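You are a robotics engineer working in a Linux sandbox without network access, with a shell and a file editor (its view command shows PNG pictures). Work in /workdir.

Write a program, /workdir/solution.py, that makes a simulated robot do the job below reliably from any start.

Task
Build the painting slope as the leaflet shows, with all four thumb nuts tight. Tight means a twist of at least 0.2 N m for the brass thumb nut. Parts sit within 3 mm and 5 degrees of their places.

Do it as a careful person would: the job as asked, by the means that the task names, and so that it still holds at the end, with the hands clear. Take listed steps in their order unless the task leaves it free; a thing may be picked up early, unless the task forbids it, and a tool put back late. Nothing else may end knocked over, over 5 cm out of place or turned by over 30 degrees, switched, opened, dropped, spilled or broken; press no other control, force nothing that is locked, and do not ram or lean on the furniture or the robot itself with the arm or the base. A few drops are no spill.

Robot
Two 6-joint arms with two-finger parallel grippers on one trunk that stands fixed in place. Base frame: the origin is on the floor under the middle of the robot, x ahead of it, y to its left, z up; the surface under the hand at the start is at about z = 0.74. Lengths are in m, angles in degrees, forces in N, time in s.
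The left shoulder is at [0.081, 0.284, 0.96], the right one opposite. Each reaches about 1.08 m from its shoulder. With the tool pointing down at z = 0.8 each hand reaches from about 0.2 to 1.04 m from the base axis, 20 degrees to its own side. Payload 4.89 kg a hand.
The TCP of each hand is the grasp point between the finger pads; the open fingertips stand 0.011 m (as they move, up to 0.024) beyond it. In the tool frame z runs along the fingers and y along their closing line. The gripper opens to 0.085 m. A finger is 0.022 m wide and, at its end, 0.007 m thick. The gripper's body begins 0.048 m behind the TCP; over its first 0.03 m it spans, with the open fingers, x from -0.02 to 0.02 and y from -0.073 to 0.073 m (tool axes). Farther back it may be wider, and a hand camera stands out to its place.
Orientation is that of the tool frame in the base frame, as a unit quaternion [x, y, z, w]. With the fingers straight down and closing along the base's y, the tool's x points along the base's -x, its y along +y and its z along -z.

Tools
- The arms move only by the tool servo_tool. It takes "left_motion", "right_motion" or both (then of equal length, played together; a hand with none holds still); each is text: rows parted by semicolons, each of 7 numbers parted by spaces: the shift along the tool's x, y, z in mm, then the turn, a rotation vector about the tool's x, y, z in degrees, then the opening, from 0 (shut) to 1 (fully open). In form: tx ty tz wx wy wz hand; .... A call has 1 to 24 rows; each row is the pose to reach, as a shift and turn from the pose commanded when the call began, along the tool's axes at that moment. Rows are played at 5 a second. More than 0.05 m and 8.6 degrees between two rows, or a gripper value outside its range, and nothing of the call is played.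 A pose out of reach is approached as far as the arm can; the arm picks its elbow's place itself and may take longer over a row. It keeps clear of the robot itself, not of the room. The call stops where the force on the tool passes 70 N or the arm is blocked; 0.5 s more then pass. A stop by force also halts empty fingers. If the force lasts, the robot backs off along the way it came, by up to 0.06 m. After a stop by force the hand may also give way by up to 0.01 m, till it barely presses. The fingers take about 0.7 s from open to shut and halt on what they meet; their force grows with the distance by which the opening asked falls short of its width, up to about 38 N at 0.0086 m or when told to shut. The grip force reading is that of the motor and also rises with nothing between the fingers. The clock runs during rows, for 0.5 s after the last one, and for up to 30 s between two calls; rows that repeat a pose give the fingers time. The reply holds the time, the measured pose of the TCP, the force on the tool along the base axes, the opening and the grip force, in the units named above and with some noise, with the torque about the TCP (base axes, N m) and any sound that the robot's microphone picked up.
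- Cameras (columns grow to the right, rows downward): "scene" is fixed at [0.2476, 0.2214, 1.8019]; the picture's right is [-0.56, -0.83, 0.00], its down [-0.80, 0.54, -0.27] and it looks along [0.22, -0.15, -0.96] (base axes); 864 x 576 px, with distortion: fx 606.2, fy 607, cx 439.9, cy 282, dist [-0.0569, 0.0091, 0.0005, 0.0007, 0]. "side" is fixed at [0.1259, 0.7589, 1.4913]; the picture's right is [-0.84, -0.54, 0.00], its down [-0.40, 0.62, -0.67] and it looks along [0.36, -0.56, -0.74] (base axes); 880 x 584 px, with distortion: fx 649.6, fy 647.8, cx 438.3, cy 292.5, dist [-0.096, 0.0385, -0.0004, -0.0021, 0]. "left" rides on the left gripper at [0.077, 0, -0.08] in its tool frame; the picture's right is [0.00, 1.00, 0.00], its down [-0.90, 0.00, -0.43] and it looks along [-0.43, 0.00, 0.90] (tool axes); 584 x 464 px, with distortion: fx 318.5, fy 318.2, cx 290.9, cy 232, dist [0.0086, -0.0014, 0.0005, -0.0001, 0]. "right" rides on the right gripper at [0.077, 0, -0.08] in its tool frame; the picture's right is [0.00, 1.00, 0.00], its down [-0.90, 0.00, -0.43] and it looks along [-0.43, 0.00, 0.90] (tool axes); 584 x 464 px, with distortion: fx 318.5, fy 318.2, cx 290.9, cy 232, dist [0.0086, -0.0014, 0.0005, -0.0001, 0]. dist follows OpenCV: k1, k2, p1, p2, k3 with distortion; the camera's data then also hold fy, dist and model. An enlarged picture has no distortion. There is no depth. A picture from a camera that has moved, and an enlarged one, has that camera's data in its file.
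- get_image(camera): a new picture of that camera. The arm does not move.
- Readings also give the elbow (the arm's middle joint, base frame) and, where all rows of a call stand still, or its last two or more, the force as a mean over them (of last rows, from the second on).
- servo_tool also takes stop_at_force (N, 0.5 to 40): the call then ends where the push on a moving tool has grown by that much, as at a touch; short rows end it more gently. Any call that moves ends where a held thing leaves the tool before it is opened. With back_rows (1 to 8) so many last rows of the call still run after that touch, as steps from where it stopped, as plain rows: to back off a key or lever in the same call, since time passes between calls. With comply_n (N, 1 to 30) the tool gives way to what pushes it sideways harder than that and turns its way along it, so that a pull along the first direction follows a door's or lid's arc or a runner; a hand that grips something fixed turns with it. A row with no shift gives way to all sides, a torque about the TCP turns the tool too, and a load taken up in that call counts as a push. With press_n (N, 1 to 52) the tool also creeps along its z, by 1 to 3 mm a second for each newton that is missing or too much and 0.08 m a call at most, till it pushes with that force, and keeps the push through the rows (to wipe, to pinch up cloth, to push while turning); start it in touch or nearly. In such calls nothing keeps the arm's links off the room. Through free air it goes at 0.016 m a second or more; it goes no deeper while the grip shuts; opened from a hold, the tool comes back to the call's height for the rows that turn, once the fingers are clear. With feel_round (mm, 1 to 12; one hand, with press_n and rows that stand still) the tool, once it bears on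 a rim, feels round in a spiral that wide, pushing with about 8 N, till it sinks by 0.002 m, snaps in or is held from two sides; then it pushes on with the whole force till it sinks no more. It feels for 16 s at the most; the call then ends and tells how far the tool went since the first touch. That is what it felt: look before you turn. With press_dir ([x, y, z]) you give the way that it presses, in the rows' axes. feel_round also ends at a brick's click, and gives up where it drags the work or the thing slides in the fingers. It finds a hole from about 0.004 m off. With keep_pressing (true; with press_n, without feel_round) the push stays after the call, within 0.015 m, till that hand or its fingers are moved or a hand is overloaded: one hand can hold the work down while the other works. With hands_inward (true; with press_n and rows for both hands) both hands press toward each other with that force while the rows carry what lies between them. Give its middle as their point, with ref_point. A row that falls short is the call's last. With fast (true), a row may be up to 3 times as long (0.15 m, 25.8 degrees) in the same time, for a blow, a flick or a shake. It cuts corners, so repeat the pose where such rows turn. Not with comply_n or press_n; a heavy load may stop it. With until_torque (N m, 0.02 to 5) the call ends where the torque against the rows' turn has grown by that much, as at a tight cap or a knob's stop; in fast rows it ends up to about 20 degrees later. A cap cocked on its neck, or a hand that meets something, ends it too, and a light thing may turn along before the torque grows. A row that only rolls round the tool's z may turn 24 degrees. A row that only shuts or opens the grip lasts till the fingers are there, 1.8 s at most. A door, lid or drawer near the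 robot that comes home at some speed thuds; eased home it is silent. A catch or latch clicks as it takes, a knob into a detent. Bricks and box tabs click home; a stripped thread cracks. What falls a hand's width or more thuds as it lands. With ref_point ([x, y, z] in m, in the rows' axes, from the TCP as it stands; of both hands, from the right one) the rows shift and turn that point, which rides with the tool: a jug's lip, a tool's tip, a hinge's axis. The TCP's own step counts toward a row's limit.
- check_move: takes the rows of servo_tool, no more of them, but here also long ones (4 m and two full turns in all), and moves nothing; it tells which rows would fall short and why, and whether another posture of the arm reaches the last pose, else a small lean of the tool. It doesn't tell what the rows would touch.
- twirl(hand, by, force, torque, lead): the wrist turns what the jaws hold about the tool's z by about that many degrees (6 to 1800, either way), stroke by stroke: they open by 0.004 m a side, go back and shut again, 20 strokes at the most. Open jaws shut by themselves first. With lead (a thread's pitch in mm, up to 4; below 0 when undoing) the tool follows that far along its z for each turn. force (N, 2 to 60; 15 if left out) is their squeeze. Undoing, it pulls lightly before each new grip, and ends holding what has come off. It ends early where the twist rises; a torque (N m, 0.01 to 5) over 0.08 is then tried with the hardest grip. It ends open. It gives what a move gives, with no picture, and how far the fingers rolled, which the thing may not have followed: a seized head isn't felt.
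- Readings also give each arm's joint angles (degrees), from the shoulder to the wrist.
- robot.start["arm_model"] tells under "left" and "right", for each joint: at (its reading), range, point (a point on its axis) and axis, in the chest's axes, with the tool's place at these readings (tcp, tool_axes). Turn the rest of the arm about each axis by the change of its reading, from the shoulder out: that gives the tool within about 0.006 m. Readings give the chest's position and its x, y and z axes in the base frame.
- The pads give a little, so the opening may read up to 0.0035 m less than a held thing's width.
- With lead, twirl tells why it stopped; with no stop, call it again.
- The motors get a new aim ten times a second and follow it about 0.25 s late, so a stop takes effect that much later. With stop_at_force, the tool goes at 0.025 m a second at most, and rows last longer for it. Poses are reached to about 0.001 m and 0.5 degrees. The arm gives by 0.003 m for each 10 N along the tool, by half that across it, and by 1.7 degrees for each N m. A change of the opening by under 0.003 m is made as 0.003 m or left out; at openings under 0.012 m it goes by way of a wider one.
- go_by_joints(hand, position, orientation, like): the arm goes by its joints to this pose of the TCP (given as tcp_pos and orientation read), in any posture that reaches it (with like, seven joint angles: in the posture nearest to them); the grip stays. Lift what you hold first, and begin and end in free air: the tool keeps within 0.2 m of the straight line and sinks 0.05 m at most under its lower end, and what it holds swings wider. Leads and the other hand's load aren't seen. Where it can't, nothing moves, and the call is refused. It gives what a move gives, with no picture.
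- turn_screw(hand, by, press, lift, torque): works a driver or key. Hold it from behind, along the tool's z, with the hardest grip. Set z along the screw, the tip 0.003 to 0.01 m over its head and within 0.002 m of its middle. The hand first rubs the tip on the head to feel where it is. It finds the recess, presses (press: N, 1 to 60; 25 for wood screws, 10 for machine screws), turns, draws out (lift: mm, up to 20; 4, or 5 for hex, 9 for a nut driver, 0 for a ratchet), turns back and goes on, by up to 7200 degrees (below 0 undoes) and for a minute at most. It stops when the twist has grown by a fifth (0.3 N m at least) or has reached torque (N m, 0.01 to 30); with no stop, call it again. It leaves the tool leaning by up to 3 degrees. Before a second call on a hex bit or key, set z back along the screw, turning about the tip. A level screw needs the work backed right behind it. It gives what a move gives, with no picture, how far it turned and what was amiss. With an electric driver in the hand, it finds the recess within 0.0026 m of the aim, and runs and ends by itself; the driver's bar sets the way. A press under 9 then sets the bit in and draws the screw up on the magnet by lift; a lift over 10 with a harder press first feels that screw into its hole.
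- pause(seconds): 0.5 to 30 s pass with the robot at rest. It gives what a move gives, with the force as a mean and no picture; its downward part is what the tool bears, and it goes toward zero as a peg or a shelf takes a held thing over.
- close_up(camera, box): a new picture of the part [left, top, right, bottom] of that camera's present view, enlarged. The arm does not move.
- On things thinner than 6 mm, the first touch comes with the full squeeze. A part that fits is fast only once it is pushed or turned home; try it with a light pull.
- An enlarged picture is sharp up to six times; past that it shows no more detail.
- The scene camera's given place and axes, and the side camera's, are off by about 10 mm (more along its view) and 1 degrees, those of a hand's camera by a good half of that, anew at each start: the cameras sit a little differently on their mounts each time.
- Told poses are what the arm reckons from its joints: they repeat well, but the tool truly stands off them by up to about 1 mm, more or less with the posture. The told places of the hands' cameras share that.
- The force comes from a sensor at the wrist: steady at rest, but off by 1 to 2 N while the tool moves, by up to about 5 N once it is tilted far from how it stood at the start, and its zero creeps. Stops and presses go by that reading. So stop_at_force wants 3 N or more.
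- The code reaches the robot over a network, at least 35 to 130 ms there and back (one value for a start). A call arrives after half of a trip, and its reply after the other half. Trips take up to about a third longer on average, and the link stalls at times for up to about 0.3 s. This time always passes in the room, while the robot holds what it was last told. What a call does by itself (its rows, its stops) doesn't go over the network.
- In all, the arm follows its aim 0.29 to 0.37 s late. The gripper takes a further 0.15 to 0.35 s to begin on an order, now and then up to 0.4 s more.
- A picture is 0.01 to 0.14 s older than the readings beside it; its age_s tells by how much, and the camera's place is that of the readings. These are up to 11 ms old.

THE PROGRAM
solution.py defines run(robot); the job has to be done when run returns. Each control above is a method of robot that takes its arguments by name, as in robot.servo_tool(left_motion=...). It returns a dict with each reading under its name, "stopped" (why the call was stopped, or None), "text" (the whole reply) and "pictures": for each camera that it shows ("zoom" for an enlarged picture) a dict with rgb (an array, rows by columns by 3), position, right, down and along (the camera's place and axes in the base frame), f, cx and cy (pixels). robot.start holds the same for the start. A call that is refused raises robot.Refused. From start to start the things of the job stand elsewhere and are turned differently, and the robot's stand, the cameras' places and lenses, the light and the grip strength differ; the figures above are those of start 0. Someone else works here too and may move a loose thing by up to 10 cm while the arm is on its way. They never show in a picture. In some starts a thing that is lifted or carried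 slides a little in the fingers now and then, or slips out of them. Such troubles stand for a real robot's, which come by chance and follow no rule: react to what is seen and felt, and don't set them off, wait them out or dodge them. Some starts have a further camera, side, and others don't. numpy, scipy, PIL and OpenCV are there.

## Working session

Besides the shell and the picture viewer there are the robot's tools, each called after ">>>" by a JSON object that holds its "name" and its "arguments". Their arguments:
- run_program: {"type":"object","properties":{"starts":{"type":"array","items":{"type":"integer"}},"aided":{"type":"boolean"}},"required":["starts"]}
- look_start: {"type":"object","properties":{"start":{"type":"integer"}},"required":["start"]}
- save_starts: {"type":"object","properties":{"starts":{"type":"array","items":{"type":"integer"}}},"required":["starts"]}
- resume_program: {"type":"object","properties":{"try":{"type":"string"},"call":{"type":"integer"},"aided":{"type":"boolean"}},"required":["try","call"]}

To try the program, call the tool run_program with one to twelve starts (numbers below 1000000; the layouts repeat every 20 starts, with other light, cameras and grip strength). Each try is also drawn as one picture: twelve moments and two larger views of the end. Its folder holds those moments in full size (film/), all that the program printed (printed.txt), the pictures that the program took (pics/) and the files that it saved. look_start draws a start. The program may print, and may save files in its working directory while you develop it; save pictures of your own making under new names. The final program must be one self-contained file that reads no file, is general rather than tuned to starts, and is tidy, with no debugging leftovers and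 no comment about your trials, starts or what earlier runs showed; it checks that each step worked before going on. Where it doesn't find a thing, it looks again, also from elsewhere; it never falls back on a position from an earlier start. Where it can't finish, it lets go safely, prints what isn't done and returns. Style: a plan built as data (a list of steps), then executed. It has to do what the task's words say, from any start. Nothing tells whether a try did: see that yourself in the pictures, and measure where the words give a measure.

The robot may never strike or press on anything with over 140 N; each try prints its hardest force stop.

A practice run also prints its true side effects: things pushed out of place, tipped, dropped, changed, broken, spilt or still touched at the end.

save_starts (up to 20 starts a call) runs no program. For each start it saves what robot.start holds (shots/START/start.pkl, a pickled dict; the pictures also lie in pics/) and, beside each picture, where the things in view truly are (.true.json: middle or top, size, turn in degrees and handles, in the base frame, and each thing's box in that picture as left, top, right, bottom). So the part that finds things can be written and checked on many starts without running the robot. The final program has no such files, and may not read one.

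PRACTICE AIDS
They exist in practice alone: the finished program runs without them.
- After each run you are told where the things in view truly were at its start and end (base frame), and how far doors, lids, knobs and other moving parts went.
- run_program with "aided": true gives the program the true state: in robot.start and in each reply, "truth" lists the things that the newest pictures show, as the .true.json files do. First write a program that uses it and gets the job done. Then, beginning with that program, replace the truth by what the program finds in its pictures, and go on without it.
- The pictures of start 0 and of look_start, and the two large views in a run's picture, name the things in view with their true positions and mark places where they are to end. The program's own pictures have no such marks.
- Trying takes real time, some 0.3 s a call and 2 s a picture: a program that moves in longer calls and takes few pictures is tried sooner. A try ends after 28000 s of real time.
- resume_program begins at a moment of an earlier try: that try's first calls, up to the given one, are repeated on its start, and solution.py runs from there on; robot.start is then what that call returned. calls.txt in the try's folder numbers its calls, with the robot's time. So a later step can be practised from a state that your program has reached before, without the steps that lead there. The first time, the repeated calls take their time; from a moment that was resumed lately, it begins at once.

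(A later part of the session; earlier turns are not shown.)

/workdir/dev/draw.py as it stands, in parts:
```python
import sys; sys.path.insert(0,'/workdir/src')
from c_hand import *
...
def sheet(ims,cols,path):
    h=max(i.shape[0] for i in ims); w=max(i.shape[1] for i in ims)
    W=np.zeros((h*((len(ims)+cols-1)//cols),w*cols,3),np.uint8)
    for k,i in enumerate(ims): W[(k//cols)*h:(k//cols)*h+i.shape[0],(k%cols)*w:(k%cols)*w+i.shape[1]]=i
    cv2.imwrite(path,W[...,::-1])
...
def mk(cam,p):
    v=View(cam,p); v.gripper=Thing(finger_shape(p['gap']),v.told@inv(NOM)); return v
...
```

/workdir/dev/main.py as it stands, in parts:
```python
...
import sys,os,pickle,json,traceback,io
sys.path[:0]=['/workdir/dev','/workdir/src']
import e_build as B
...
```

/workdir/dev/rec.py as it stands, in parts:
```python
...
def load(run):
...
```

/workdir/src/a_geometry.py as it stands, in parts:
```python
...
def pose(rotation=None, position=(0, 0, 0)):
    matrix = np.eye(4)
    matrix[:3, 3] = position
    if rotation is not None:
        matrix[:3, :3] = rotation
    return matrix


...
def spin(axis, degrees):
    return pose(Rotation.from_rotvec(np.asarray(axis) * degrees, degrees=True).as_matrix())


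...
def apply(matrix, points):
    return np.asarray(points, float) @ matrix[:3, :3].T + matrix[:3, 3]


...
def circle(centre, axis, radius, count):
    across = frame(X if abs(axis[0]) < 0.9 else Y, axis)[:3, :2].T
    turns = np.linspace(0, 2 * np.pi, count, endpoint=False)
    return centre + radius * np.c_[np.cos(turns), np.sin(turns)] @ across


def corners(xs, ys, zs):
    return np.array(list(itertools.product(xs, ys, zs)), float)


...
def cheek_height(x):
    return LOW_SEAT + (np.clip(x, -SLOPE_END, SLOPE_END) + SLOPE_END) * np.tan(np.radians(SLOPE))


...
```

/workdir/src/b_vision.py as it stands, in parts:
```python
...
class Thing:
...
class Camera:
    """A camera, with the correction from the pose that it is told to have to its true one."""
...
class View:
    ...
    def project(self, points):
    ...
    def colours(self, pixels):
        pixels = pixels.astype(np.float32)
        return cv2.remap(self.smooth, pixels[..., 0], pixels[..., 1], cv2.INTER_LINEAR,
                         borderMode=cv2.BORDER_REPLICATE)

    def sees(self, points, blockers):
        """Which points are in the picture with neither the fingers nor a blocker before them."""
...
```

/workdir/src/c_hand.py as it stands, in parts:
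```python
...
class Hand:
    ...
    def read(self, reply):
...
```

>>> {"name": "run_program", "arguments": {"starts": [20,21,23,25,27,30,33,35,36,38], "aided": true}}

```text
start 20: the program ran to its end; ended at 172 s after 108 calls; force stops 0; side effects: none; picture: runs/010_start20/film.png
truly, at the start (base frame, m): slope base middle [0.565, 0.105, 0.758], turned -90.0 degrees; sloping cheek middle [0.55, -0.07, 0.793], turned -90.0 degrees; sloping cheek middle [0.55, -0.125, 0.793], turned -90.0 degrees; notched tie bar middle [0.55, -0.175, 0.761], turned 0.0 degrees; beech slat middle [0.54, 0.268, 0.753], turned 0.0 degrees; beech slat middle [0.54, 0.317, 0.753], turned 0.0 degrees; beech slat middle [0.54, 0.366, 0.753], turned 0.0 degrees; beech slat middle [0.54, 0.415, 0.753], turned 0.0 degrees; beech slat middle [0.461, 0.486, 0.753], turned 171.0 degrees; thick ledge middle [0.415, 0.105, 0.761], turned -90.0 degrees; thin rail middle [0.321, 0.246, 0.751], turned -92.0 degrees; brass thumb nut middle [0.4, -0.23, 0.756], turned 90.0 degrees; brass thumb nut middle [0.348, -0.138, 0.756], turned -74.0 degrees; brass thumb nut middle [0.53, -0.23, 0.756], turned 90.0 degrees; brass thumb nut middle [0.661, -0.214, 0.756], turned -143.0 degrees; leaflet middle [0.828, 0.024, 0.873], turned -87.0 degrees
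truly, at the end (base frame, m): slope base middle [0.565, 0.105, 0.758], turned -90.0 degrees; sloping cheek middle [0.55, -0.07, 0.793], turned -90.0 degrees; sloping cheek middle [0.55, -0.125, 0.793], turned -90.0 degrees; notched tie bar middle [0.55, -0.175, 0.761], turned 0.0 degrees; beech slat middle [0.54, 0.268, 0.753], turned 0.0 degrees; beech slat middle [0.54, 0.317, 0.753], turned 0.0 degrees; beech slat middle [0.54, 0.366, 0.753], turned 0.0 degrees; beech slat middle [0.54, 0.415, 0.753], turned 0.0 degrees; beech slat middle [0.461, 0.486, 0.753], turned 171.0 degrees; thick ledge middle [0.415, 0.105, 0.761], turned -90.0 degrees; thin rail middle [0.321, 0.246, 0.751], turned -92.0 degrees; brass thumb nut middle [0.4, -0.23, 0.756], turned 90.0 degrees; brass thumb nut middle [0.348, -0.138, 0.756], turned -74.0 degrees; brass thumb nut middle [0.53, -0.23, 0.756], turned 90.0 degrees; brass thumb nut middle [0.661, -0.214, 0.756], turned -143.0 degrees; blue painting shirt middle [0.544, 0.651, 0.77], its own corners (two of the hem, then the upper outer ends) [[0.622, 0.63, 0.742], [0.556, 0.679, 0.744], [0.557, 0.736, 0.741], [0.599, 0.561, 0.741]], the middle of its top edge [0.446, 0.675, 0.749], 18% lying open

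start 21: the program ran to its end; ended at 168 s after 105 calls; force stops 0; side effects: none; picture: runs/010_start21/film.png
truly, at the start (base frame, m): slope base middle [0.706, 0.096, 0.758], turned 18.0 degrees; sloping cheek middle [0.664, -0.065, 0.793], turned -89.0 degrees; sloping cheek middle [0.665, -0.12, 0.793], turned -89.0 degrees; notched tie bar middle [0.666, -0.17, 0.761], turned 1.0 degrees; beech slat middle [0.649, 0.272, 0.753], turned 1.0 degrees; beech slat middle [0.648, 0.321, 0.753], turned 1.0 degrees; beech slat middle [0.475, 0.314, 0.753], turned -83.0 degrees; beech slat middle [0.646, 0.419, 0.753], turned 1.0 degrees; beech slat middle [0.59, 0.502, 0.749], turned 1.0 degrees; thick ledge middle [0.526, 0.107, 0.761], turned -89.0 degrees; thin rail middle [0.473, 0.03, 0.755], turned -87.0 degrees; brass thumb nut middle [0.517, -0.228, 0.756], turned 91.0 degrees; brass thumb nut middle [0.446, -0.258, 0.752], turned -112.0 degrees; brass thumb nut middle [0.618, -0.231, 0.756], turned 105.0 degrees; brass thumb nut middle [0.737, -0.251, 0.756], turned 45.0 degrees; grey drawing board middle [0.621, 0.114, 0.748], turned -89.0 degrees
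truly, at the end (base frame, m): slope base middle [0.706, 0.096, 0.758], turned 18.0 degrees; sloping cheek middle [0.664, -0.065, 0.793], turned -89.0 degrees; sloping cheek middle [0.665, -0.12, 0.793], turned -89.0 degrees; notched tie bar middle [0.666, -0.17, 0.761], turned 1.0 degrees; beech slat middle [0.649, 0.272, 0.753], turned 1.0 degrees; beech slat middle [0.648, 0.321, 0.753], turned 1.0 degrees; beech slat middle [0.475, 0.314, 0.753], turned -83.0 degrees; beech slat middle [0.646, 0.419, 0.753], turned 1.0 degrees; beech slat middle [0.59, 0.502, 0.749], turned 1.0 degrees; thick ledge middle [0.526, 0.107, 0.761], turned -89.0 degrees; thin rail middle [0.473, 0.03, 0.755], turned -87.0 degrees; brass thumb nut middle [0.517, -0.228, 0.756], turned 91.0 degrees; brass thumb nut middle [0.446, -0.258, 0.752], turned -112.0 degrees; brass thumb nut middle [0.618, -0.231, 0.756], turned 105.0 degrees; brass thumb nut middle [0.737, -0.251, 0.756], turned 45.0 degrees; blue painting shirt middle [0.645, 0.65, 0.77], its own corners (two of the hem, then the upper outer ends) [[0.722, 0.629, 0.742], [0.656, 0.679, 0.744], [0.657, 0.736, 0.741], [0.7, 0.561, 0.741]], the middle of its top edge [0.546, 0.675, 0.749], 18% lying open

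start 23: the program ran to its end; ended at 167 s after 108 calls; force stops 0; side effects: none; picture: runs/010_start23/film.png
truly, at the start (base frame, m): slope base middle [0.604, 0.018, 0.758], turned 9.0 degrees; sloping cheek middle [0.55, -0.17, 0.793], turned -90.0 degrees; sloping cheek middle [0.55, -0.225, 0.793], turned -90.0 degrees; notched tie bar middle [0.55, -0.275, 0.761], turned 0.0 degrees; beech slat middle [0.54, 0.168, 0.753], turned 0.0 degrees; beech slat middle [0.54, 0.217, 0.753], turned 0.0 degrees; beech slat middle [0.54, 0.266, 0.753], turned 0.0 degrees; beech slat middle [0.54, 0.315, 0.753], turned 0.0 degrees; beech slat middle [0.542, 0.426, 0.744], turned -11.0 degrees; thick ledge middle [0.415, 0.005, 0.761], turned -90.0 degrees; thin rail middle [0.362, 0.005, 0.755], turned -90.0 degrees; brass thumb nut middle [0.4, -0.33, 0.756], turned 90.0 degrees; brass thumb nut middle [0.681, -0.347, 0.756], turned 20.0 degrees; brass thumb nut middle [0.533, -0.358, 0.756], turned 125.0 degrees; brass thumb nut middle [0.63, -0.315, 0.756], turned 65.0 degrees; grey drawing board middle [0.51, 0.01, 0.748], turned -90.0 degrees
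truly, at the end (base frame, m): slope base middle [0.604, 0.018, 0.758], turned 9.0 degrees; sloping cheek middle [0.55, -0.17, 0.793], turned -90.0 degrees; sloping cheek middle [0.55, -0.225, 0.793], turned -90.0 degrees; notched tie bar middle [0.55, -0.275, 0.761], turned 0.0 degrees; beech slat middle [0.54, 0.168, 0.753], turned 0.0 degrees; beech slat middle [0.54, 0.217, 0.753], turned 0.0 degrees; beech slat middle [0.54, 0.266, 0.753], turned 0.0 degrees; beech slat middle [0.54, 0.315, 0.753], turned 0.0 degrees; beech slat middle [0.542, 0.426, 0.744], turned -11.0 degrees; thick ledge middle [0.415, 0.005, 0.761], turned -90.0 degrees; thin rail middle [0.362, 0.005, 0.755], turned -90.0 degrees; brass thumb nut middle [0.4, -0.33, 0.756], turned 90.0 degrees; brass thumb nut middle [0.681, -0.347, 0.756], turned 20.0 degrees; brass thumb nut middle [0.533, -0.358, 0.756], turned 125.0 degrees; brass thumb nut middle [0.63, -0.315, 0.756], turned 65.0 degrees; blue painting shirt middle [0.544, 0.551, 0.77], its own corners (two of the hem, then the upper outer ends) [[0.622, 0.53, 0.742], [0.556, 0.579, 0.744], [0.557, 0.636, 0.741], [0.6, 0.461, 0.741]], the middle of its top edge [0.446, 0.575, 0.749], 18% lying open

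start 25: the program ran to its end; ended at 178 s after 108 calls; force stops 0; side effects: none; picture: runs/010_start25/film.png
truly, at the start (base frame, m): slope base middle [0.665, 0.105, 0.758], turned -90.0 degrees; sloping cheek middle [0.65, -0.07, 0.793], turned -90.0 degrees; sloping cheek middle [0.65, -0.125, 0.793], turned -90.0 degrees; notched tie bar middle [0.777, -0.274, 0.761], turned 91.0 degrees; beech slat middle [0.64, 0.268, 0.753], turned 0.0 degrees; beech slat middle [0.64, 0.317, 0.753], turned 0.0 degrees; beech slat middle [0.64, 0.366, 0.753], turned 0.0 degrees; beech slat middle [0.64, 0.415, 0.753], turned 0.0 degrees; beech slat middle [0.716, 0.493, 0.753], turned 13.0 degrees; thick ledge middle [0.515, 0.105, 0.761], turned -90.0 degrees; thin rail middle [0.462, 0.105, 0.755], turned -90.0 degrees; brass thumb nut middle [0.5, -0.23, 0.756], turned 90.0 degrees; brass thumb nut middle [0.453, -0.113, 0.756], turned -177.0 degrees; brass thumb nut middle [0.601, -0.256, 0.756], turned 178.0 degrees; brass thumb nut middle [0.52, -0.132, 0.756], turned 159.0 degrees; grey drawing board middle [0.61, 0.11, 0.748], turned -90.0 degrees
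truly, at the end (base frame, m): slope base middle [0.665, 0.105, 0.758], turned -90.0 degrees; sloping cheek middle [0.65, -0.07, 0.793], turned -90.0 degrees; sloping cheek middle [0.65, -0.125, 0.793], turned -90.0 degrees; notched tie bar middle [0.777, -0.274, 0.761], turned 91.0 degrees; beech slat middle [0.64, 0.268, 0.753], turned 0.0 degrees; beech slat middle [0.64, 0.317, 0.753], turned 0.0 degrees; beech slat middle [0.64, 0.366, 0.753], turned 0.0 degrees; beech slat middle [0.64, 0.415, 0.753], turned 0.0 degrees; beech slat middle [0.716, 0.493, 0.753], turned 13.0 degrees; thick ledge middle [0.515, 0.105, 0.761], turned -90.0 degrees; thin rail middle [0.462, 0.105, 0.755], turned -90.0 degrees; brass thumb nut middle [0.5, -0.23, 0.756], turned 90.0 degrees; brass thumb nut middle [0.453, -0.113, 0.756], turned -177.0 degrees; brass thumb nut middle [0.601, -0.256, 0.756], turned 178.0 degrees; brass thumb nut middle [0.52, -0.132, 0.756], turned 159.0 degrees; blue painting shirt middle [0.644, 0.651, 0.77], its own corners (two of the hem, then the upper outer ends) [[0.722, 0.63, 0.742], [0.656, 0.679, 0.744], [0.657, 0.736, 0.741], [0.699, 0.561, 0.741]], the middle of its top edge [0.546, 0.675, 0.749], 18% lying open

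start 27: the program ran to its end; ended at 179 s after 109 calls; force stops 0; side effects: none; picture: runs/010_start27/film.png
truly, at the start (base frame, m): slope base middle [0.752, -0.018, 0.757], turned 93.0 degrees; sloping cheek middle [0.65, -0.17, 0.793], turned -90.0 degrees; sloping cheek middle [0.65, -0.225, 0.793], turned -90.0 degrees; notched tie bar middle [0.65, -0.275, 0.761], turned 0.0 degrees; beech slat middle [0.64, 0.168, 0.753], turned 0.0 degrees; beech slat middle [0.64, 0.217, 0.753], turned 0.0 degrees; beech slat middle [0.64, 0.266, 0.753], turned 0.0 degrees; beech slat middle [0.64, 0.315, 0.753], turned 0.0 degrees; beech slat middle [0.64, 0.364, 0.753], turned 0.0 degrees; thick ledge middle [0.512, 0.022, 0.761], turned 84.0 degrees; thin rail middle [0.462, 0.005, 0.755], turned -90.0 degrees; brass thumb nut middle [0.5, -0.33, 0.756], turned 90.0 degrees; brass thumb nut middle [0.743, -0.329, 0.756], turned 27.0 degrees; brass thumb nut middle [0.605, -0.368, 0.756], turned 0.0 degrees; brass thumb nut middle [0.795, -0.318, 0.749], turned 89.0 degrees; clear pane middle [0.605, -0.645, 0.777], turned -90.0 degrees
truly, at the end (base frame, m): slope base middle [0.752, -0.018, 0.757], turned 93.0 degrees; sloping cheek middle [0.65, -0.17, 0.793], turned -90.0 degrees; sloping cheek middle [0.65, -0.225, 0.793], turned -90.0 degrees; notched tie bar middle [0.65, -0.275, 0.761], turned 0.0 degrees; beech slat middle [0.64, 0.168, 0.753], turned 0.0 degrees; beech slat middle [0.64, 0.217, 0.753], turned 0.0 degrees; beech slat middle [0.64, 0.266, 0.753], turned 0.0 degrees; beech slat middle [0.64, 0.315, 0.753], turned 0.0 degrees; beech slat middle [0.64, 0.364, 0.753], turned 0.0 degrees; thick ledge middle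 [0.512, 0.022, 0.761], turned 84.0 degrees; thin rail middle [0.462, 0.005, 0.755], turned -90.0 degrees; brass thumb nut middle [0.5, -0.33, 0.756], turned 90.0 degrees; brass thumb nut middle [0.743, -0.329, 0.756], turned 27.0 degrees; brass thumb nut middle [0.605, -0.368, 0.756], turned 0.0 degrees; brass thumb nut middle [0.795, -0.318, 0.749], turned 89.0 degrees; blue painting shirt middle [0.645, 0.55, 0.77], its own corners (two of the hem, then the upper outer ends) [[0.722, 0.529, 0.742], [0.656, 0.579, 0.744], [0.657, 0.636, 0.741], [0.7, 0.461, 0.741]], the middle of its top edge [0.546, 0.575, 0.749], 18% lying open

start 30: the program ran to its end; ended at 164 s after 104 calls; force stops 0; side effects: none; picture: runs/010_start30/film.png
truly, at the start (base frame, m): slope base middle [0.72, 0.084, 0.758], turned 93.0 degrees; sloping cheek middle [0.7, -0.07, 0.793], turned -90.0 degrees; sloping cheek middle [0.7, -0.125, 0.793], turned -90.0 degrees; notched tie bar middle [0.7, -0.175, 0.761], turned 0.0 degrees; beech slat middle [0.564, 0.255, 0.753], turned 1.0 degrees; beech slat middle [0.69, 0.317, 0.753], turned 0.0 degrees; beech slat middle [0.69, 0.366, 0.753], turned 0.0 degrees; beech slat middle [0.69, 0.415, 0.753], turned 0.0 degrees; beech slat middle [0.743, 0.479, 0.753], turned 164.0 degrees; thick ledge middle [0.565, 0.105, 0.761], turned -90.0 degrees; thin rail middle [0.512, 0.105, 0.755], turned -90.0 degrees; brass thumb nut middle [0.55, -0.23, 0.756], turned 90.0 degrees; brass thumb nut middle [0.569, -0.136, 0.756], turned -133.0 degrees; brass thumb nut middle [0.652, -0.255, 0.756], turned -122.0 degrees; brass thumb nut middle [0.509, -0.087, 0.756], turned -69.0 degrees; blue painting shirt middle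 [0.695, 0.65, 0.77], its own corners (two of the hem, then the upper outer ends) [[0.772, 0.629, 0.742], [0.706, 0.679, 0.744], [0.707, 0.736, 0.741], [0.75, 0.561, 0.741]], the middle of its top edge [0.596, 0.675, 0.749], 18% lying open
truly, at the end (base frame, m): slope base middle [0.72, 0.084, 0.758], turned 93.0 degrees; sloping cheek middle [0.7, -0.07, 0.793], turned -90.0 degrees; sloping cheek middle [0.7, -0.125, 0.793], turned -90.0 degrees; notched tie bar middle [0.7, -0.175, 0.761], turned 0.0 degrees; beech slat middle [0.564, 0.255, 0.753], turned 1.0 degrees; beech slat middle [0.69, 0.317, 0.753], turned 0.0 degrees; beech slat middle [0.69, 0.366, 0.753], turned 0.0 degrees; beech slat middle [0.69, 0.415, 0.753], turned 0.0 degrees; beech slat middle [0.743, 0.479, 0.753], turned 164.0 degrees; thick ledge middle [0.565, 0.105, 0.761], turned -90.0 degrees; thin rail middle [0.512, 0.105, 0.755], turned -90.0 degrees; brass thumb nut middle [0.55, -0.23, 0.756], turned 90.0 degrees; brass thumb nut middle [0.569, -0.136, 0.756], turned -133.0 degrees; brass thumb nut middle [0.652, -0.255, 0.756], turned -122.0 degrees; brass thumb nut middle [0.509, -0.087, 0.756], turned -69.0 degrees; blue painting shirt middle [0.695, 0.65, 0.77], its own corners (two of the hem, then the upper outer ends) [[0.772, 0.629, 0.742], [0.706, 0.679, 0.744], [0.707, 0.736, 0.741], [0.75, 0.561, 0.741]], the middle of its top edge [0.596, 0.675, 0.749], 18% lying open

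start 33: the program ran to its end; ended at 170 s after 110 calls; force stops 0; side effects: none; picture: runs/010_start33/film.png
truly, at the start (base frame, m): slope base middle [0.659, -0.057, 0.758], turned 20.0 degrees; sloping cheek middle [0.6, -0.22, 0.793], turned -90.0 degrees; sloping cheek middle [0.6, -0.275, 0.793], turned -90.0 degrees; notched tie bar middle [0.6, -0.325, 0.761], turned 0.0 degrees; beech slat middle [0.59, 0.118, 0.753], turned 0.0 degrees; beech slat middle [0.664, 0.36, 0.744], turned -178.0 degrees; beech slat middle [0.498, 0.2, 0.753], turned -5.0 degrees; beech slat middle [0.59, 0.265, 0.753], turned 0.0 degrees; beech slat middle [0.59, 0.314, 0.753], turned 0.0 degrees; thick ledge middle [0.465, -0.045, 0.761], turned -90.0 degrees; thin rail middle [0.412, -0.045, 0.755], turned -90.0 degrees; brass thumb nut middle [0.45, -0.38, 0.756], turned 90.0 degrees; brass thumb nut middle [0.678, -0.429, 0.749], turned 19.0 degrees; brass thumb nut middle [0.568, -0.394, 0.756], turned -62.0 degrees; brass thumb nut middle [0.694, -0.37, 0.756], turned 69.0 degrees; grey drawing board middle [0.56, -0.04, 0.748], turned -90.0 degrees
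truly, at the end (base frame, m): slope base middle [0.659, -0.057, 0.758], turned 20.0 degrees; sloping cheek middle [0.6, -0.22, 0.793], turned -90.0 degrees; sloping cheek middle [0.6, -0.275, 0.793], turned -90.0 degrees; notched tie bar middle [0.6, -0.325, 0.761], turned 0.0 degrees; beech slat middle [0.59, 0.118, 0.753], turned 0.0 degrees; beech slat middle [0.664, 0.36, 0.744], turned -178.0 degrees; beech slat middle [0.498, 0.2, 0.753], turned -5.0 degrees; beech slat middle [0.59, 0.265, 0.753], turned 0.0 degrees; beech slat middle [0.59, 0.314, 0.753], turned 0.0 degrees; thick ledge middle [0.465, -0.045, 0.761], turned -90.0 degrees; thin rail middle [0.412, -0.045, 0.755], turned -90.0 degrees; brass thumb nut middle [0.45, -0.38, 0.756], turned 90.0 degrees; brass thumb nut middle [0.678, -0.429, 0.749], turned 19.0 degrees; brass thumb nut middle [0.568, -0.394, 0.756], turned -62.0 degrees; brass thumb nut middle [0.694, -0.37, 0.756], turned 69.0 degrees; blue painting shirt middle [0.594, 0.501, 0.77], its own corners (two of the hem, then the upper outer ends) [[0.672, 0.48, 0.742], [0.606, 0.529, 0.744], [0.607, 0.586, 0.741], [0.65, 0.411, 0.741]], the middle of its top edge [0.496, 0.525, 0.749], 18% lying open

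start 35: the program ran to its end; ended at 176 s after 109 calls; force stops 0; side effects: none; picture: runs/010_start35/film.png
truly, at the start (base frame, m): slope base middle [0.621, 0.057, 0.758], turned -90.0 degrees; sloping cheek middle [0.607, -0.118, 0.793], turned -90.0 degrees; sloping cheek middle [0.607, -0.173, 0.793], turned -90.0 degrees; notched tie bar middle [0.372, -0.331, 0.745], turned 95.0 degrees; beech slat middle [0.595, 0.22, 0.753], turned 0.0 degrees; beech slat middle [0.594, 0.269, 0.753], turned 0.0 degrees; beech slat middle [0.594, 0.318, 0.753], turned 0.0 degrees; beech slat middle [0.594, 0.367, 0.753], turned 0.0 degrees; beech slat middle [0.593, 0.416, 0.753], turned 0.0 degrees; thick ledge middle [0.471, 0.056, 0.761], turned -90.0 degrees; thin rail middle [0.418, 0.056, 0.755], turned -90.0 degrees; brass thumb nut middle [0.458, -0.279, 0.756], turned 90.0 degrees; brass thumb nut middle [0.522, -0.252, 0.756], turned 136.0 degrees; brass thumb nut middle [0.588, -0.278, 0.756], turned 90.0 degrees; brass thumb nut middle [0.63, -0.212, 0.756], turned -163.0 degrees; grey drawing board middle [0.566, 0.062, 0.748], turned -90.0 degrees
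truly, at the end (base frame, m): slope base middle [0.621, 0.057, 0.758], turned -90.0 degrees; sloping cheek middle [0.607, -0.118, 0.793], turned -90.0 degrees; sloping cheek middle [0.607, -0.173, 0.793], turned -90.0 degrees; notched tie bar middle [0.372, -0.331, 0.745], turned 95.0 degrees; beech slat middle [0.595, 0.22, 0.753], turned 0.0 degrees; beech slat middle [0.594, 0.269, 0.753], turned 0.0 degrees; beech slat middle [0.594, 0.318, 0.753], turned 0.0 degrees; beech slat middle [0.594, 0.367, 0.753], turned 0.0 degrees; beech slat middle [0.593, 0.416, 0.753], turned 0.0 degrees; thick ledge middle [0.471, 0.056, 0.761], turned -90.0 degrees; thin rail middle [0.418, 0.056, 0.755], turned -90.0 degrees; brass thumb nut middle [0.458, -0.279, 0.756], turned 90.0 degrees; brass thumb nut middle [0.522, -0.252, 0.756], turned 136.0 degrees; brass thumb nut middle [0.588, -0.278, 0.756], turned 90.0 degrees; brass thumb nut middle [0.63, -0.212, 0.756], turned -163.0 degrees; blue painting shirt middle [0.594, 0.601, 0.77], its own corners (two of the hem, then the upper outer ends) [[0.672, 0.58, 0.742], [0.606, 0.629, 0.744], [0.607, 0.686, 0.741], [0.65, 0.511, 0.741]], the middle of its top edge [0.496, 0.625, 0.749], 18% lying open

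start 36: the program ran to its end; ended at 156 s after 102 calls; force stops 0; side effects: none; picture: runs/010_start36/film.png
truly, at the start (base frame, m): slope base middle [0.749, 0.138, 0.757], turned -82.0 degrees; sloping cheek middle [0.65, -0.02, 0.793], turned -90.0 degrees; sloping cheek middle [0.65, -0.075, 0.793], turned -90.0 degrees; notched tie bar middle [0.591, -0.105, 0.761], turned -178.0 degrees; beech slat middle [0.64, 0.318, 0.753], turned 0.0 degrees; beech slat middle [0.64, 0.367, 0.753], turned 0.0 degrees; beech slat middle [0.64, 0.416, 0.753], turned 0.0 degrees; beech slat middle [0.64, 0.465, 0.753], turned 0.0 degrees; beech slat middle [0.66, 0.545, 0.752], turned -167.0 degrees; thick ledge middle [0.515, 0.155, 0.761], turned -90.0 degrees; thin rail middle [0.462, 0.155, 0.755], turned -90.0 degrees; brass thumb nut middle [0.5, -0.18, 0.756], turned 90.0 degrees; brass thumb nut middle [0.683, -0.197, 0.756], turned -119.0 degrees; brass thumb nut middle [0.62, -0.161, 0.756], turned 99.0 degrees; brass thumb nut middle [0.784, -0.203, 0.756], turned 132.0 degrees; grey drawing board middle [0.61, 0.16, 0.748], turned -90.0 degrees
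truly, at the end (base frame, m): slope base middle [0.749, 0.138, 0.757], turned -82.0 degrees; sloping cheek middle [0.65, -0.02, 0.793], turned -90.0 degrees; sloping cheek middle [0.65, -0.075, 0.793], turned -90.0 degrees; notched tie bar middle [0.591, -0.105, 0.761], turned -178.0 degrees; beech slat middle [0.64, 0.318, 0.753], turned 0.0 degrees; beech slat middle [0.64, 0.367, 0.753], turned 0.0 degrees; beech slat middle [0.64, 0.416, 0.753], turned 0.0 degrees; beech slat middle [0.64, 0.465, 0.753], turned 0.0 degrees; beech slat middle [0.66, 0.545, 0.752], turned -167.0 degrees; thick ledge middle [0.515, 0.155, 0.761], turned -90.0 degrees; thin rail middle [0.462, 0.155, 0.755], turned -90.0 degrees; brass thumb nut middle [0.5, -0.18, 0.756], turned 90.0 degrees; brass thumb nut middle [0.683, -0.197, 0.756], turned -119.0 degrees; brass thumb nut middle [0.62, -0.161, 0.756], turned 99.0 degrees; brass thumb nut middle [0.784, -0.203, 0.756], turned 132.0 degrees; blue painting shirt middle [0.645, 0.7, 0.77], its own corners (two of the hem, then the upper outer ends) [[0.722, 0.679, 0.742], [0.656, 0.729, 0.744], [0.657, 0.786, 0.741], [0.7, 0.611, 0.741]], the middle of its top edge [0.546, 0.725, 0.749], 18% lying open

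start 38: the program ran to its end; ended at 174 s after 111 calls; force stops 0; side effects: none; picture: runs/010_start38/film.png
truly, at the start (base frame, m): slope base middle [0.665, -0.045, 0.758], turned -90.0 degrees; sloping cheek middle [0.65, -0.22, 0.793], turned -90.0 degrees; sloping cheek middle [0.65, -0.275, 0.793], turned -90.0 degrees; notched tie bar middle [0.65, -0.325, 0.761], turned 0.0 degrees; beech slat middle [0.64, 0.118, 0.753], turned 0.0 degrees; beech slat middle [0.64, 0.167, 0.753], turned 0.0 degrees; beech slat middle [0.64, 0.216, 0.753], turned 0.0 degrees; beech slat middle [0.64, 0.265, 0.753], turned 0.0 degrees; beech slat middle [0.579, 0.33, 0.753], turned -166.0 degrees; thick ledge middle [0.515, -0.045, 0.761], turned -90.0 degrees; thin rail middle [0.455, 0.031, 0.755], turned 99.0 degrees; brass thumb nut middle [0.5, -0.38, 0.756], turned 90.0 degrees; brass thumb nut middle [0.425, -0.236, 0.75], turned -83.0 degrees; brass thumb nut middle [0.63, -0.38, 0.756], turned 90.0 degrees; brass thumb nut middle [0.647, -0.43, 0.753], turned 174.0 degrees; grey drawing board middle [0.61, -0.04, 0.748], turned -90.0 degrees
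truly, at the end (base frame, m): slope base middle [0.665, -0.045, 0.758], turned -90.0 degrees; sloping cheek middle [0.65, -0.22, 0.793], turned -90.0 degrees; sloping cheek middle [0.65, -0.275, 0.793], turned -90.0 degrees; notched tie bar middle [0.65, -0.325, 0.761], turned 0.0 degrees; beech slat middle [0.64, 0.118, 0.753], turned 0.0 degrees; beech slat middle [0.64, 0.167, 0.753], turned 0.0 degrees; beech slat middle [0.64, 0.216, 0.753], turned 0.0 degrees; beech slat middle [0.64, 0.265, 0.753], turned 0.0 degrees; beech slat middle [0.579, 0.33, 0.753], turned -166.0 degrees; thick ledge middle [0.515, -0.045, 0.761], turned -90.0 degrees; thin rail middle [0.455, 0.031, 0.755], turned 99.0 degrees; brass thumb nut middle [0.5, -0.38, 0.756], turned 90.0 degrees; brass thumb nut middle [0.425, -0.236, 0.75], turned -83.0 degrees; brass thumb nut middle [0.63, -0.38, 0.756], turned 90.0 degrees; brass thumb nut middle [0.647, -0.43, 0.753], turned 174.0 degrees; blue painting shirt middle [0.644, 0.501, 0.77], its own corners (two of the hem, then the upper outer ends) [[0.722, 0.48, 0.742], [0.656, 0.529, 0.744], [0.657, 0.586, 0.741], [0.7, 0.411, 0.741]], the middle of its top edge [0.546, 0.525, 0.749], 18% lying open
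```

```bash
cd /workdir; python3 - <<'E'
import sys; sys.path[:0]=['/workdir/dev','/workdir/src']
from draw import *; import rec,glob
ims=[]
for s in (21,25,27,35,36,38):
    run='runs/010_start%d'%s; L=[p for p in rec.load(run) if p['name']=='survey']
    for k in (0,1,2,5): ims.append(cv2.resize(L[k]['rgb'],None,fx=0.7,fy=0.6,interpolation=cv2.INTER_AREA))
    print(s,open(run+'/out.txt').read().replace('\n',' ').replace('True','T')[:300], [ (p['f'],p['dist'][:2]) for p in L[::4]])
sheet(ims,4,'/tmp/o.png')
E
```

```text
21 T T T T T T T T calibrated left 8 0.93 [-6.81  5.77  0.2  -0.17  0.49  0.73] [706.41  97.75 768.14   0.13  -0.04 -71.47] calibrated right 6 0.95 [ 1.7   5.2  -3.35  0.25  0.29 -0.03] [706.2   96.66 766.87  -0.08  -0.04 -71.6 ]  [(318.5, array([ 0.01, -0.  ])), (318.5, array([ 0.01, -0.  ]))]
25 T T T T T T T T calibrated left 8 0.93 [-3.31  6.5  -4.41  0.61  0.11 -0.05] [666.56 105.38 767.79  -0.14  -0.06  -0.08] calibrated right 7 0.93 [ 1.81 -4.05 14.75  1.06 -0.2  -0.44] [667.15 104.68 767.49  -0.2   -0.1    0.06]  [(318.5, array([ 0.01, -0.  ])), (318.5, array([ 0.01, -0.  ]))]
27 T T T T T T T T calibrated left 7 0.93 [-0.56 -2.22  7.24  0.33 -0.67 -0.17] [752.71 -17.37 765.91   0.01   1.23   3.49] calibrated right 8 0.92 [-2.32  3.25  1.97 -0.06 -0.38  0.02] [754.23 -17.08 766.     0.21   0.98   3.41]  [(318.5, array([ 0.01, -0.  ])), (318.5, array([ 0.01, -0.  ]))]
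35 T T T T T T T T calibrated left 8 0.93 [ 1.36  2.58 -7.52  0.21 -0.13  0.63] [620.59  57.57 767.43  -0.04   0.11   0.32] calibrated right 8 0.95 [-3.48  2.87  6.11 -0.48  0.44  0.03] [621.13  57.24 766.53  -0.01   0.16   0.42]  [(318.5, array([ 0.01, -0.  ])), (318.5, array([ 0.01, -0.  ]))]
36 T T T T T T T T calibrated left 8 0.93 [ 6.22  2.63 -8.53 -0.37 -0.28 -0.09] [749.73 137.6  766.49  -0.08   1.06   8.23] calibrated right 4 0.93 [ 0.4   1.16 -0.14  0.43  0.36 -0.37] [750.94 137.49 766.92   0.01   1.05   8.21]  [(318.5, array([ 0.01, -0.  ])), (318.5, array([ 0.01, -0.  ]))]
38 T T T T T T T T calibrated left 8 0.97 [1.5  7.51 9.24 0.31 0.09 0.23] [665.21 -44.44 767.27  -0.08   0.12   0.08] calibrated right 8 0.96 [-4.23  6.67 -2.11 -0.7   0.1   0.3 ] [665.44 -45.24 766.85  -0.12   0.13   0.  ]  [(318.5, array([ 0.01, -0.  ])), (318.5, array([ 0.01, -0.  ]))]
```

View /tmp/o.png

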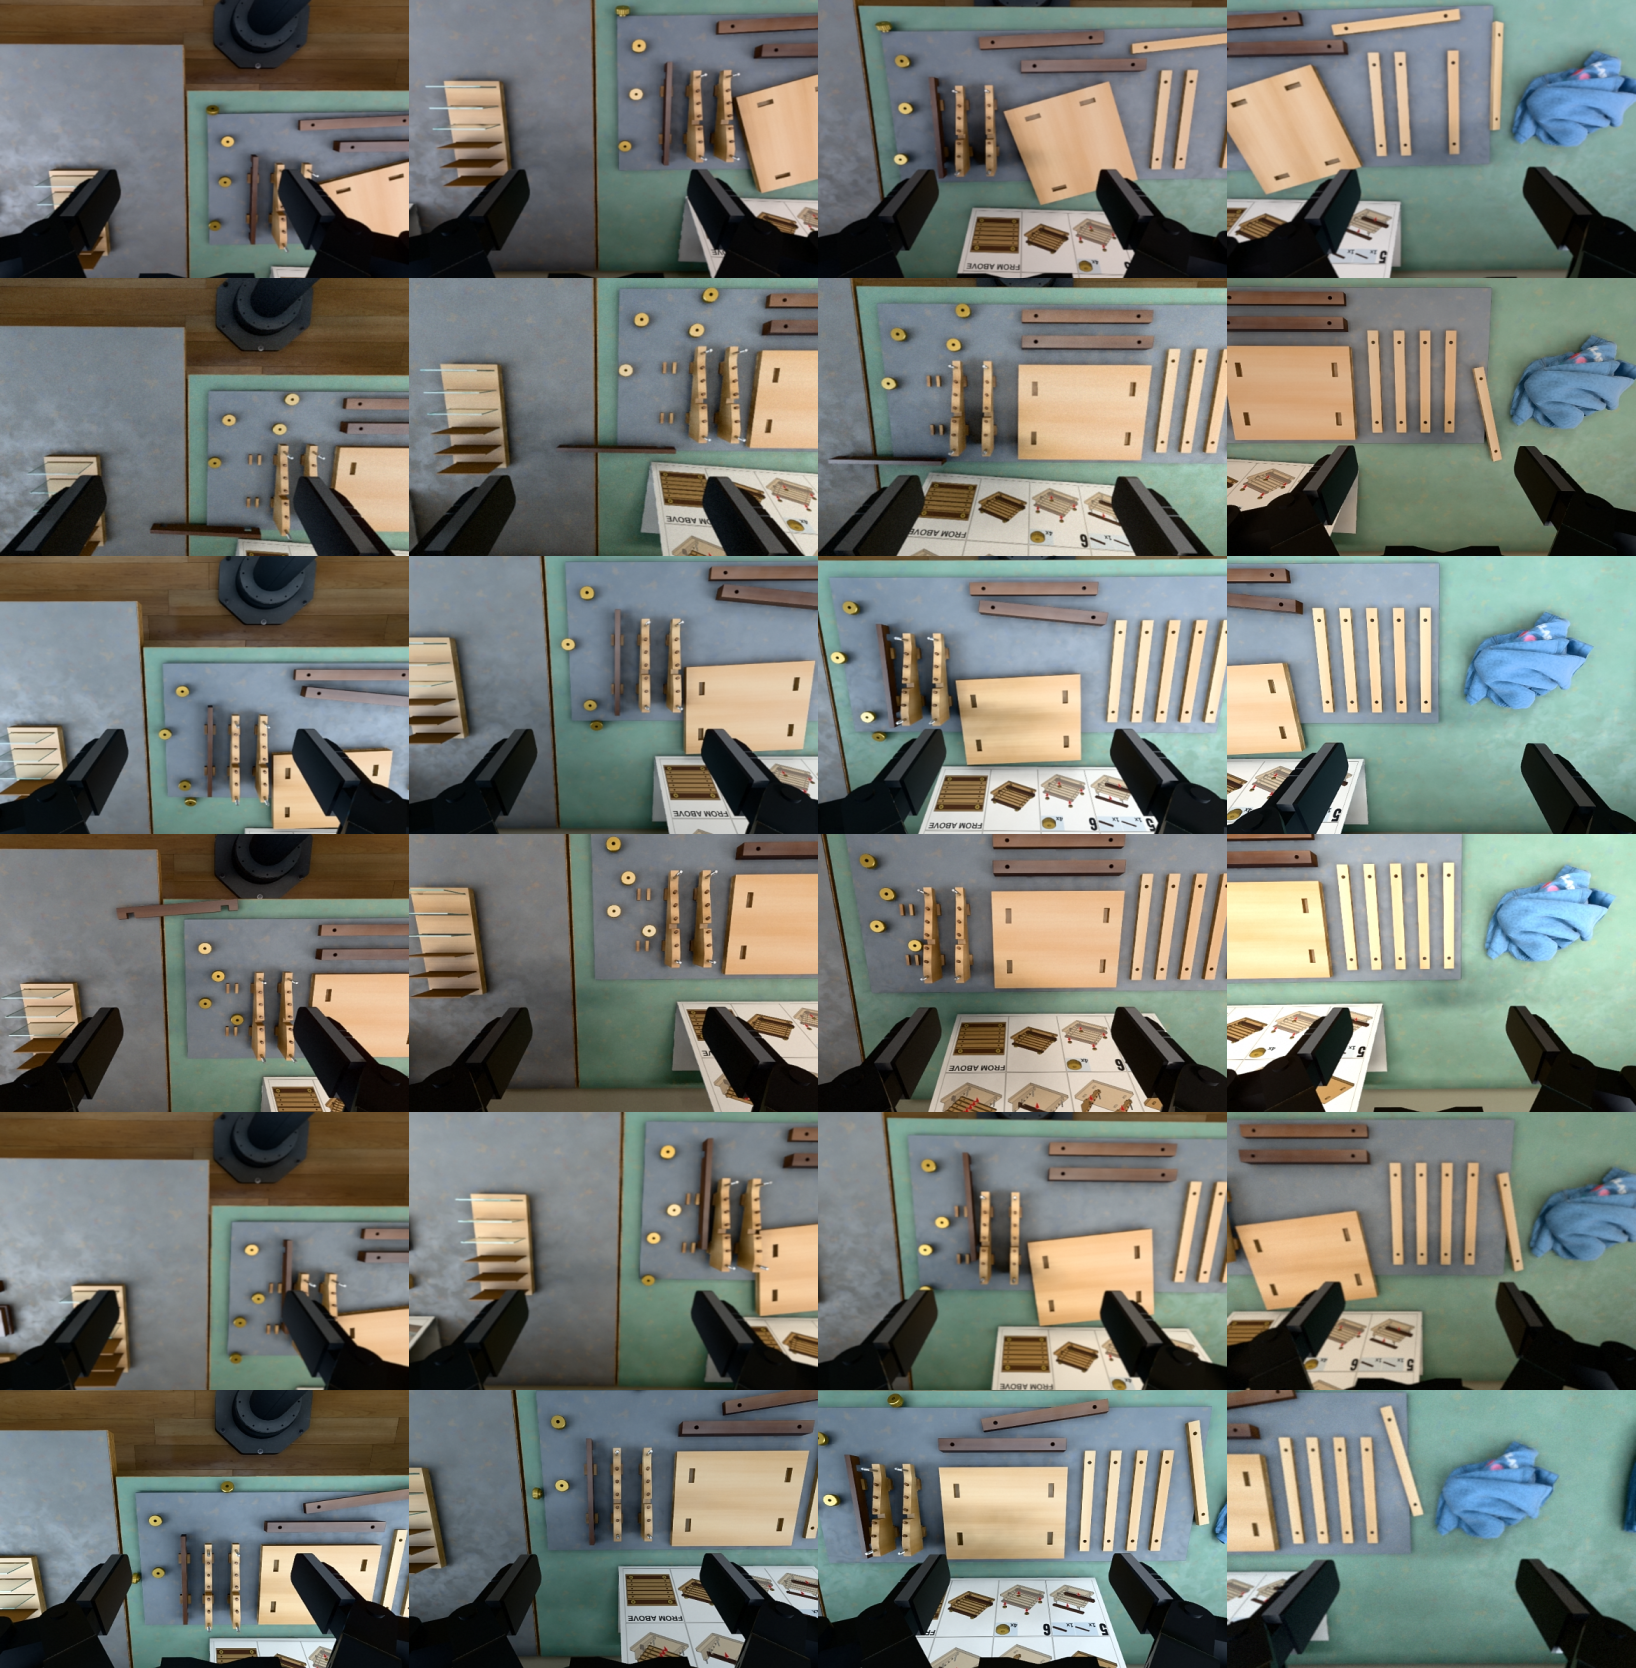

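```bash
cd /workdir; cat > dev/data.py <<'E'
import sys; sys.path[:0]=['/workdir/dev','/workdir/src']
from draw import *; import rec,glob
KINDS=(("base",BASE,9,90),("cheek",CHEEK,-33,90),("tie",TIE,0,0),("slat",SLAT,0,0),("rail",RAIL,0,0),("ledge",LEDGE,0,0),("nut",NUT,2,0))
def truths(T):
    out=[]
    for t in T:
        for key,shape,dz,turn in KINDS:
            if key in t['name']:
                th=Thing(shape,pose(None,np.array(t['centre'])*1000+(0,0,dz))@spin(Z,t['yaw']+turn)); th.tilt=t['tilt']
                if not any(o.shape is shape and norm(o.pose[:3,3]-th.pose[:3,3])<8 for o in out): out.append(th)
    return out
def get(s,cal=True):
    run='/workdir/runs/010_start%d'%s; L=rec.load(run); M=pickle.load(open(run+'/mounts.pkl','rb')); cams={k:Camera(k) for k in M}
    if cal:
        for k in M: cams[k].mount=M[k]
    T=pickle.load(open(run+'/truth.pkl','rb'))
    return L,cams,truths(T),T
STARTS=[20,21,23,25,27,30,33,35,36,38]
E
python3 - <<'E'
import sys; sys.path[:0]=['/workdir/dev']
from data import *
S={}
for s in STARTS:
    L,cams,TH,T=get(s)
    for p in L:
        if p['name']!='survey': continue
        v=mk(cams[p['cam']],p)
        def add(k,P):
            P=np.array(P,float); P=P[v.sees(P,[])]
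            if len(P): S.setdefault(k,[]).extend(np.c_[v.colours(v.project(P)[None])[0],np.full(len(P),np.median(v.rgb[:300].mean(2)))])
        for t in TH:
            if t.tilt>10 and t.shape is not NUT: continue
            n=t.shape.name; top=t.shape.corners[:,2].max()
            if t.shape is NUT: add(n,apply(t.pose,circle(np.array([0,0,5.]),Z,8,6)))
            elif t.shape is CHEEK: add(n,apply(t.pose,[(x,0,cheek_height(x)) for x in(-66,-39,-13,39,66)]))
            else: add(n,apply(t.pose,[(x,0,top) for x in(-70,-30,30,70)]))
        for t in T:
            c=np.array(t['centre'])*1000
            if 'board' in t['name']: add('mat',[(c[0]-160,c[1]+y,749) for y in(-200,250,340)]); add('table',[(c[0]+x,c[1]+420,740) for x in(-170,-150,200)]); add('floor',[(100,c[1]+y,0) for y in(-400,400)])
            if 'leaflet' in t['name']: add('leaf',[(c[0]-90,c[1]+y,750) for y in(-100,0,100)])
for k,a in S.items():
    a=np.array(a); l=np.log(a+4); q=(1,10,50,90,99)
    print('%-12s'%k,len(a),'R/G',np.percentile(l[:,0]-l[:,1],q),'G/B',np.percentile(l[:,1]-l[:,2],q),'R/med',np.percentile(a[:,0]/a[:,3],q))
for s in STARTS[:4]: print([t for t in get(s)[3] if 'leaflet' in t['name']][:1])
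E
```

```text
base         243 R/G [0.03 0.11 0.16 0.21 0.24] G/B [0.16 0.19 0.24 0.3  0.35] R/med [1.38 1.54 1.84 2.95 3.4 ]
cheek        482 R/G [0.09 0.13 0.19 0.24 0.26] G/B [0.18 0.22 0.28 0.35 0.41] R/med [1.31 1.5  1.75 2.51 3.13]
tie bar      171 R/G [-0.03  0.01  0.17  0.3   0.47] G/B [-0.08 -0.06  0.05  0.2   0.43] R/med [0.42 0.66 0.87 1.22 1.92]
thick ledge  256 R/G [0.04 0.09 0.18 0.28 0.37] G/B [-0.04 -0.01  0.07  0.17  0.28] R/med [0.68 0.78 1.07 1.59 1.84]
nut          1076 R/G [-0.    0.03  0.13  0.2   0.23] G/B [0.16 0.22 0.53 0.88 1.45] R/med [0.6  1.14 1.77 2.73 3.48]
leaf         67 R/G [-0.07 -0.06  0.01  0.06  0.07] G/B [-0.03 -0.02  0.06  0.1   0.12] R/med [0.94 1.14 1.53 2.03 2.36]
slat         952 R/G [0.   0.07 0.14 0.2  0.24] G/B [0.13 0.16 0.21 0.28 0.34] R/med [1.37 1.52 1.82 3.   3.39]
thin rail    216 R/G [0.12 0.15 0.21 0.3  0.37] G/B [0.01 0.05 0.12 0.23 0.33] R/med [0.78 0.91 1.2  1.84 2.07]
mat          130 R/G [-0.17 -0.14 -0.09  0.13  0.19] G/B [-0.13 -0.12 -0.07  0.18  0.69] R/med [0.75 0.87 1.12 1.86 2.32]
floor        141 R/G [-0.31 -0.25  0.18  0.3   0.39] G/B [-0.1  -0.04  0.31  0.61  0.83] R/med [0.6  0.69 0.9  1.28 1.69]
table        79 R/G [-0.31 -0.29 -0.24 -0.19  0.03] G/B [0.04 0.05 0.08 0.13 0.22] R/med [0.71 0.88 1.12 1.75 2.14]
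[{'name': 'leaflet', 'centre': [0.828, 0.024, 0.873], 'size': [0.42, 0.193, 0.265], 'yaw': -87.0, 'tilt': 0, 'foot_top_z': [0.74, 1.005]}]
[]
[{'name': 'leaflet', 'centre': [0.859, 0.092, 0.873], 'size': [0.42, 0.193, 0.265], 'yaw': -87.0, 'tilt': 0, 'foot_top_z': [0.74, 1.005]}]
[]
```

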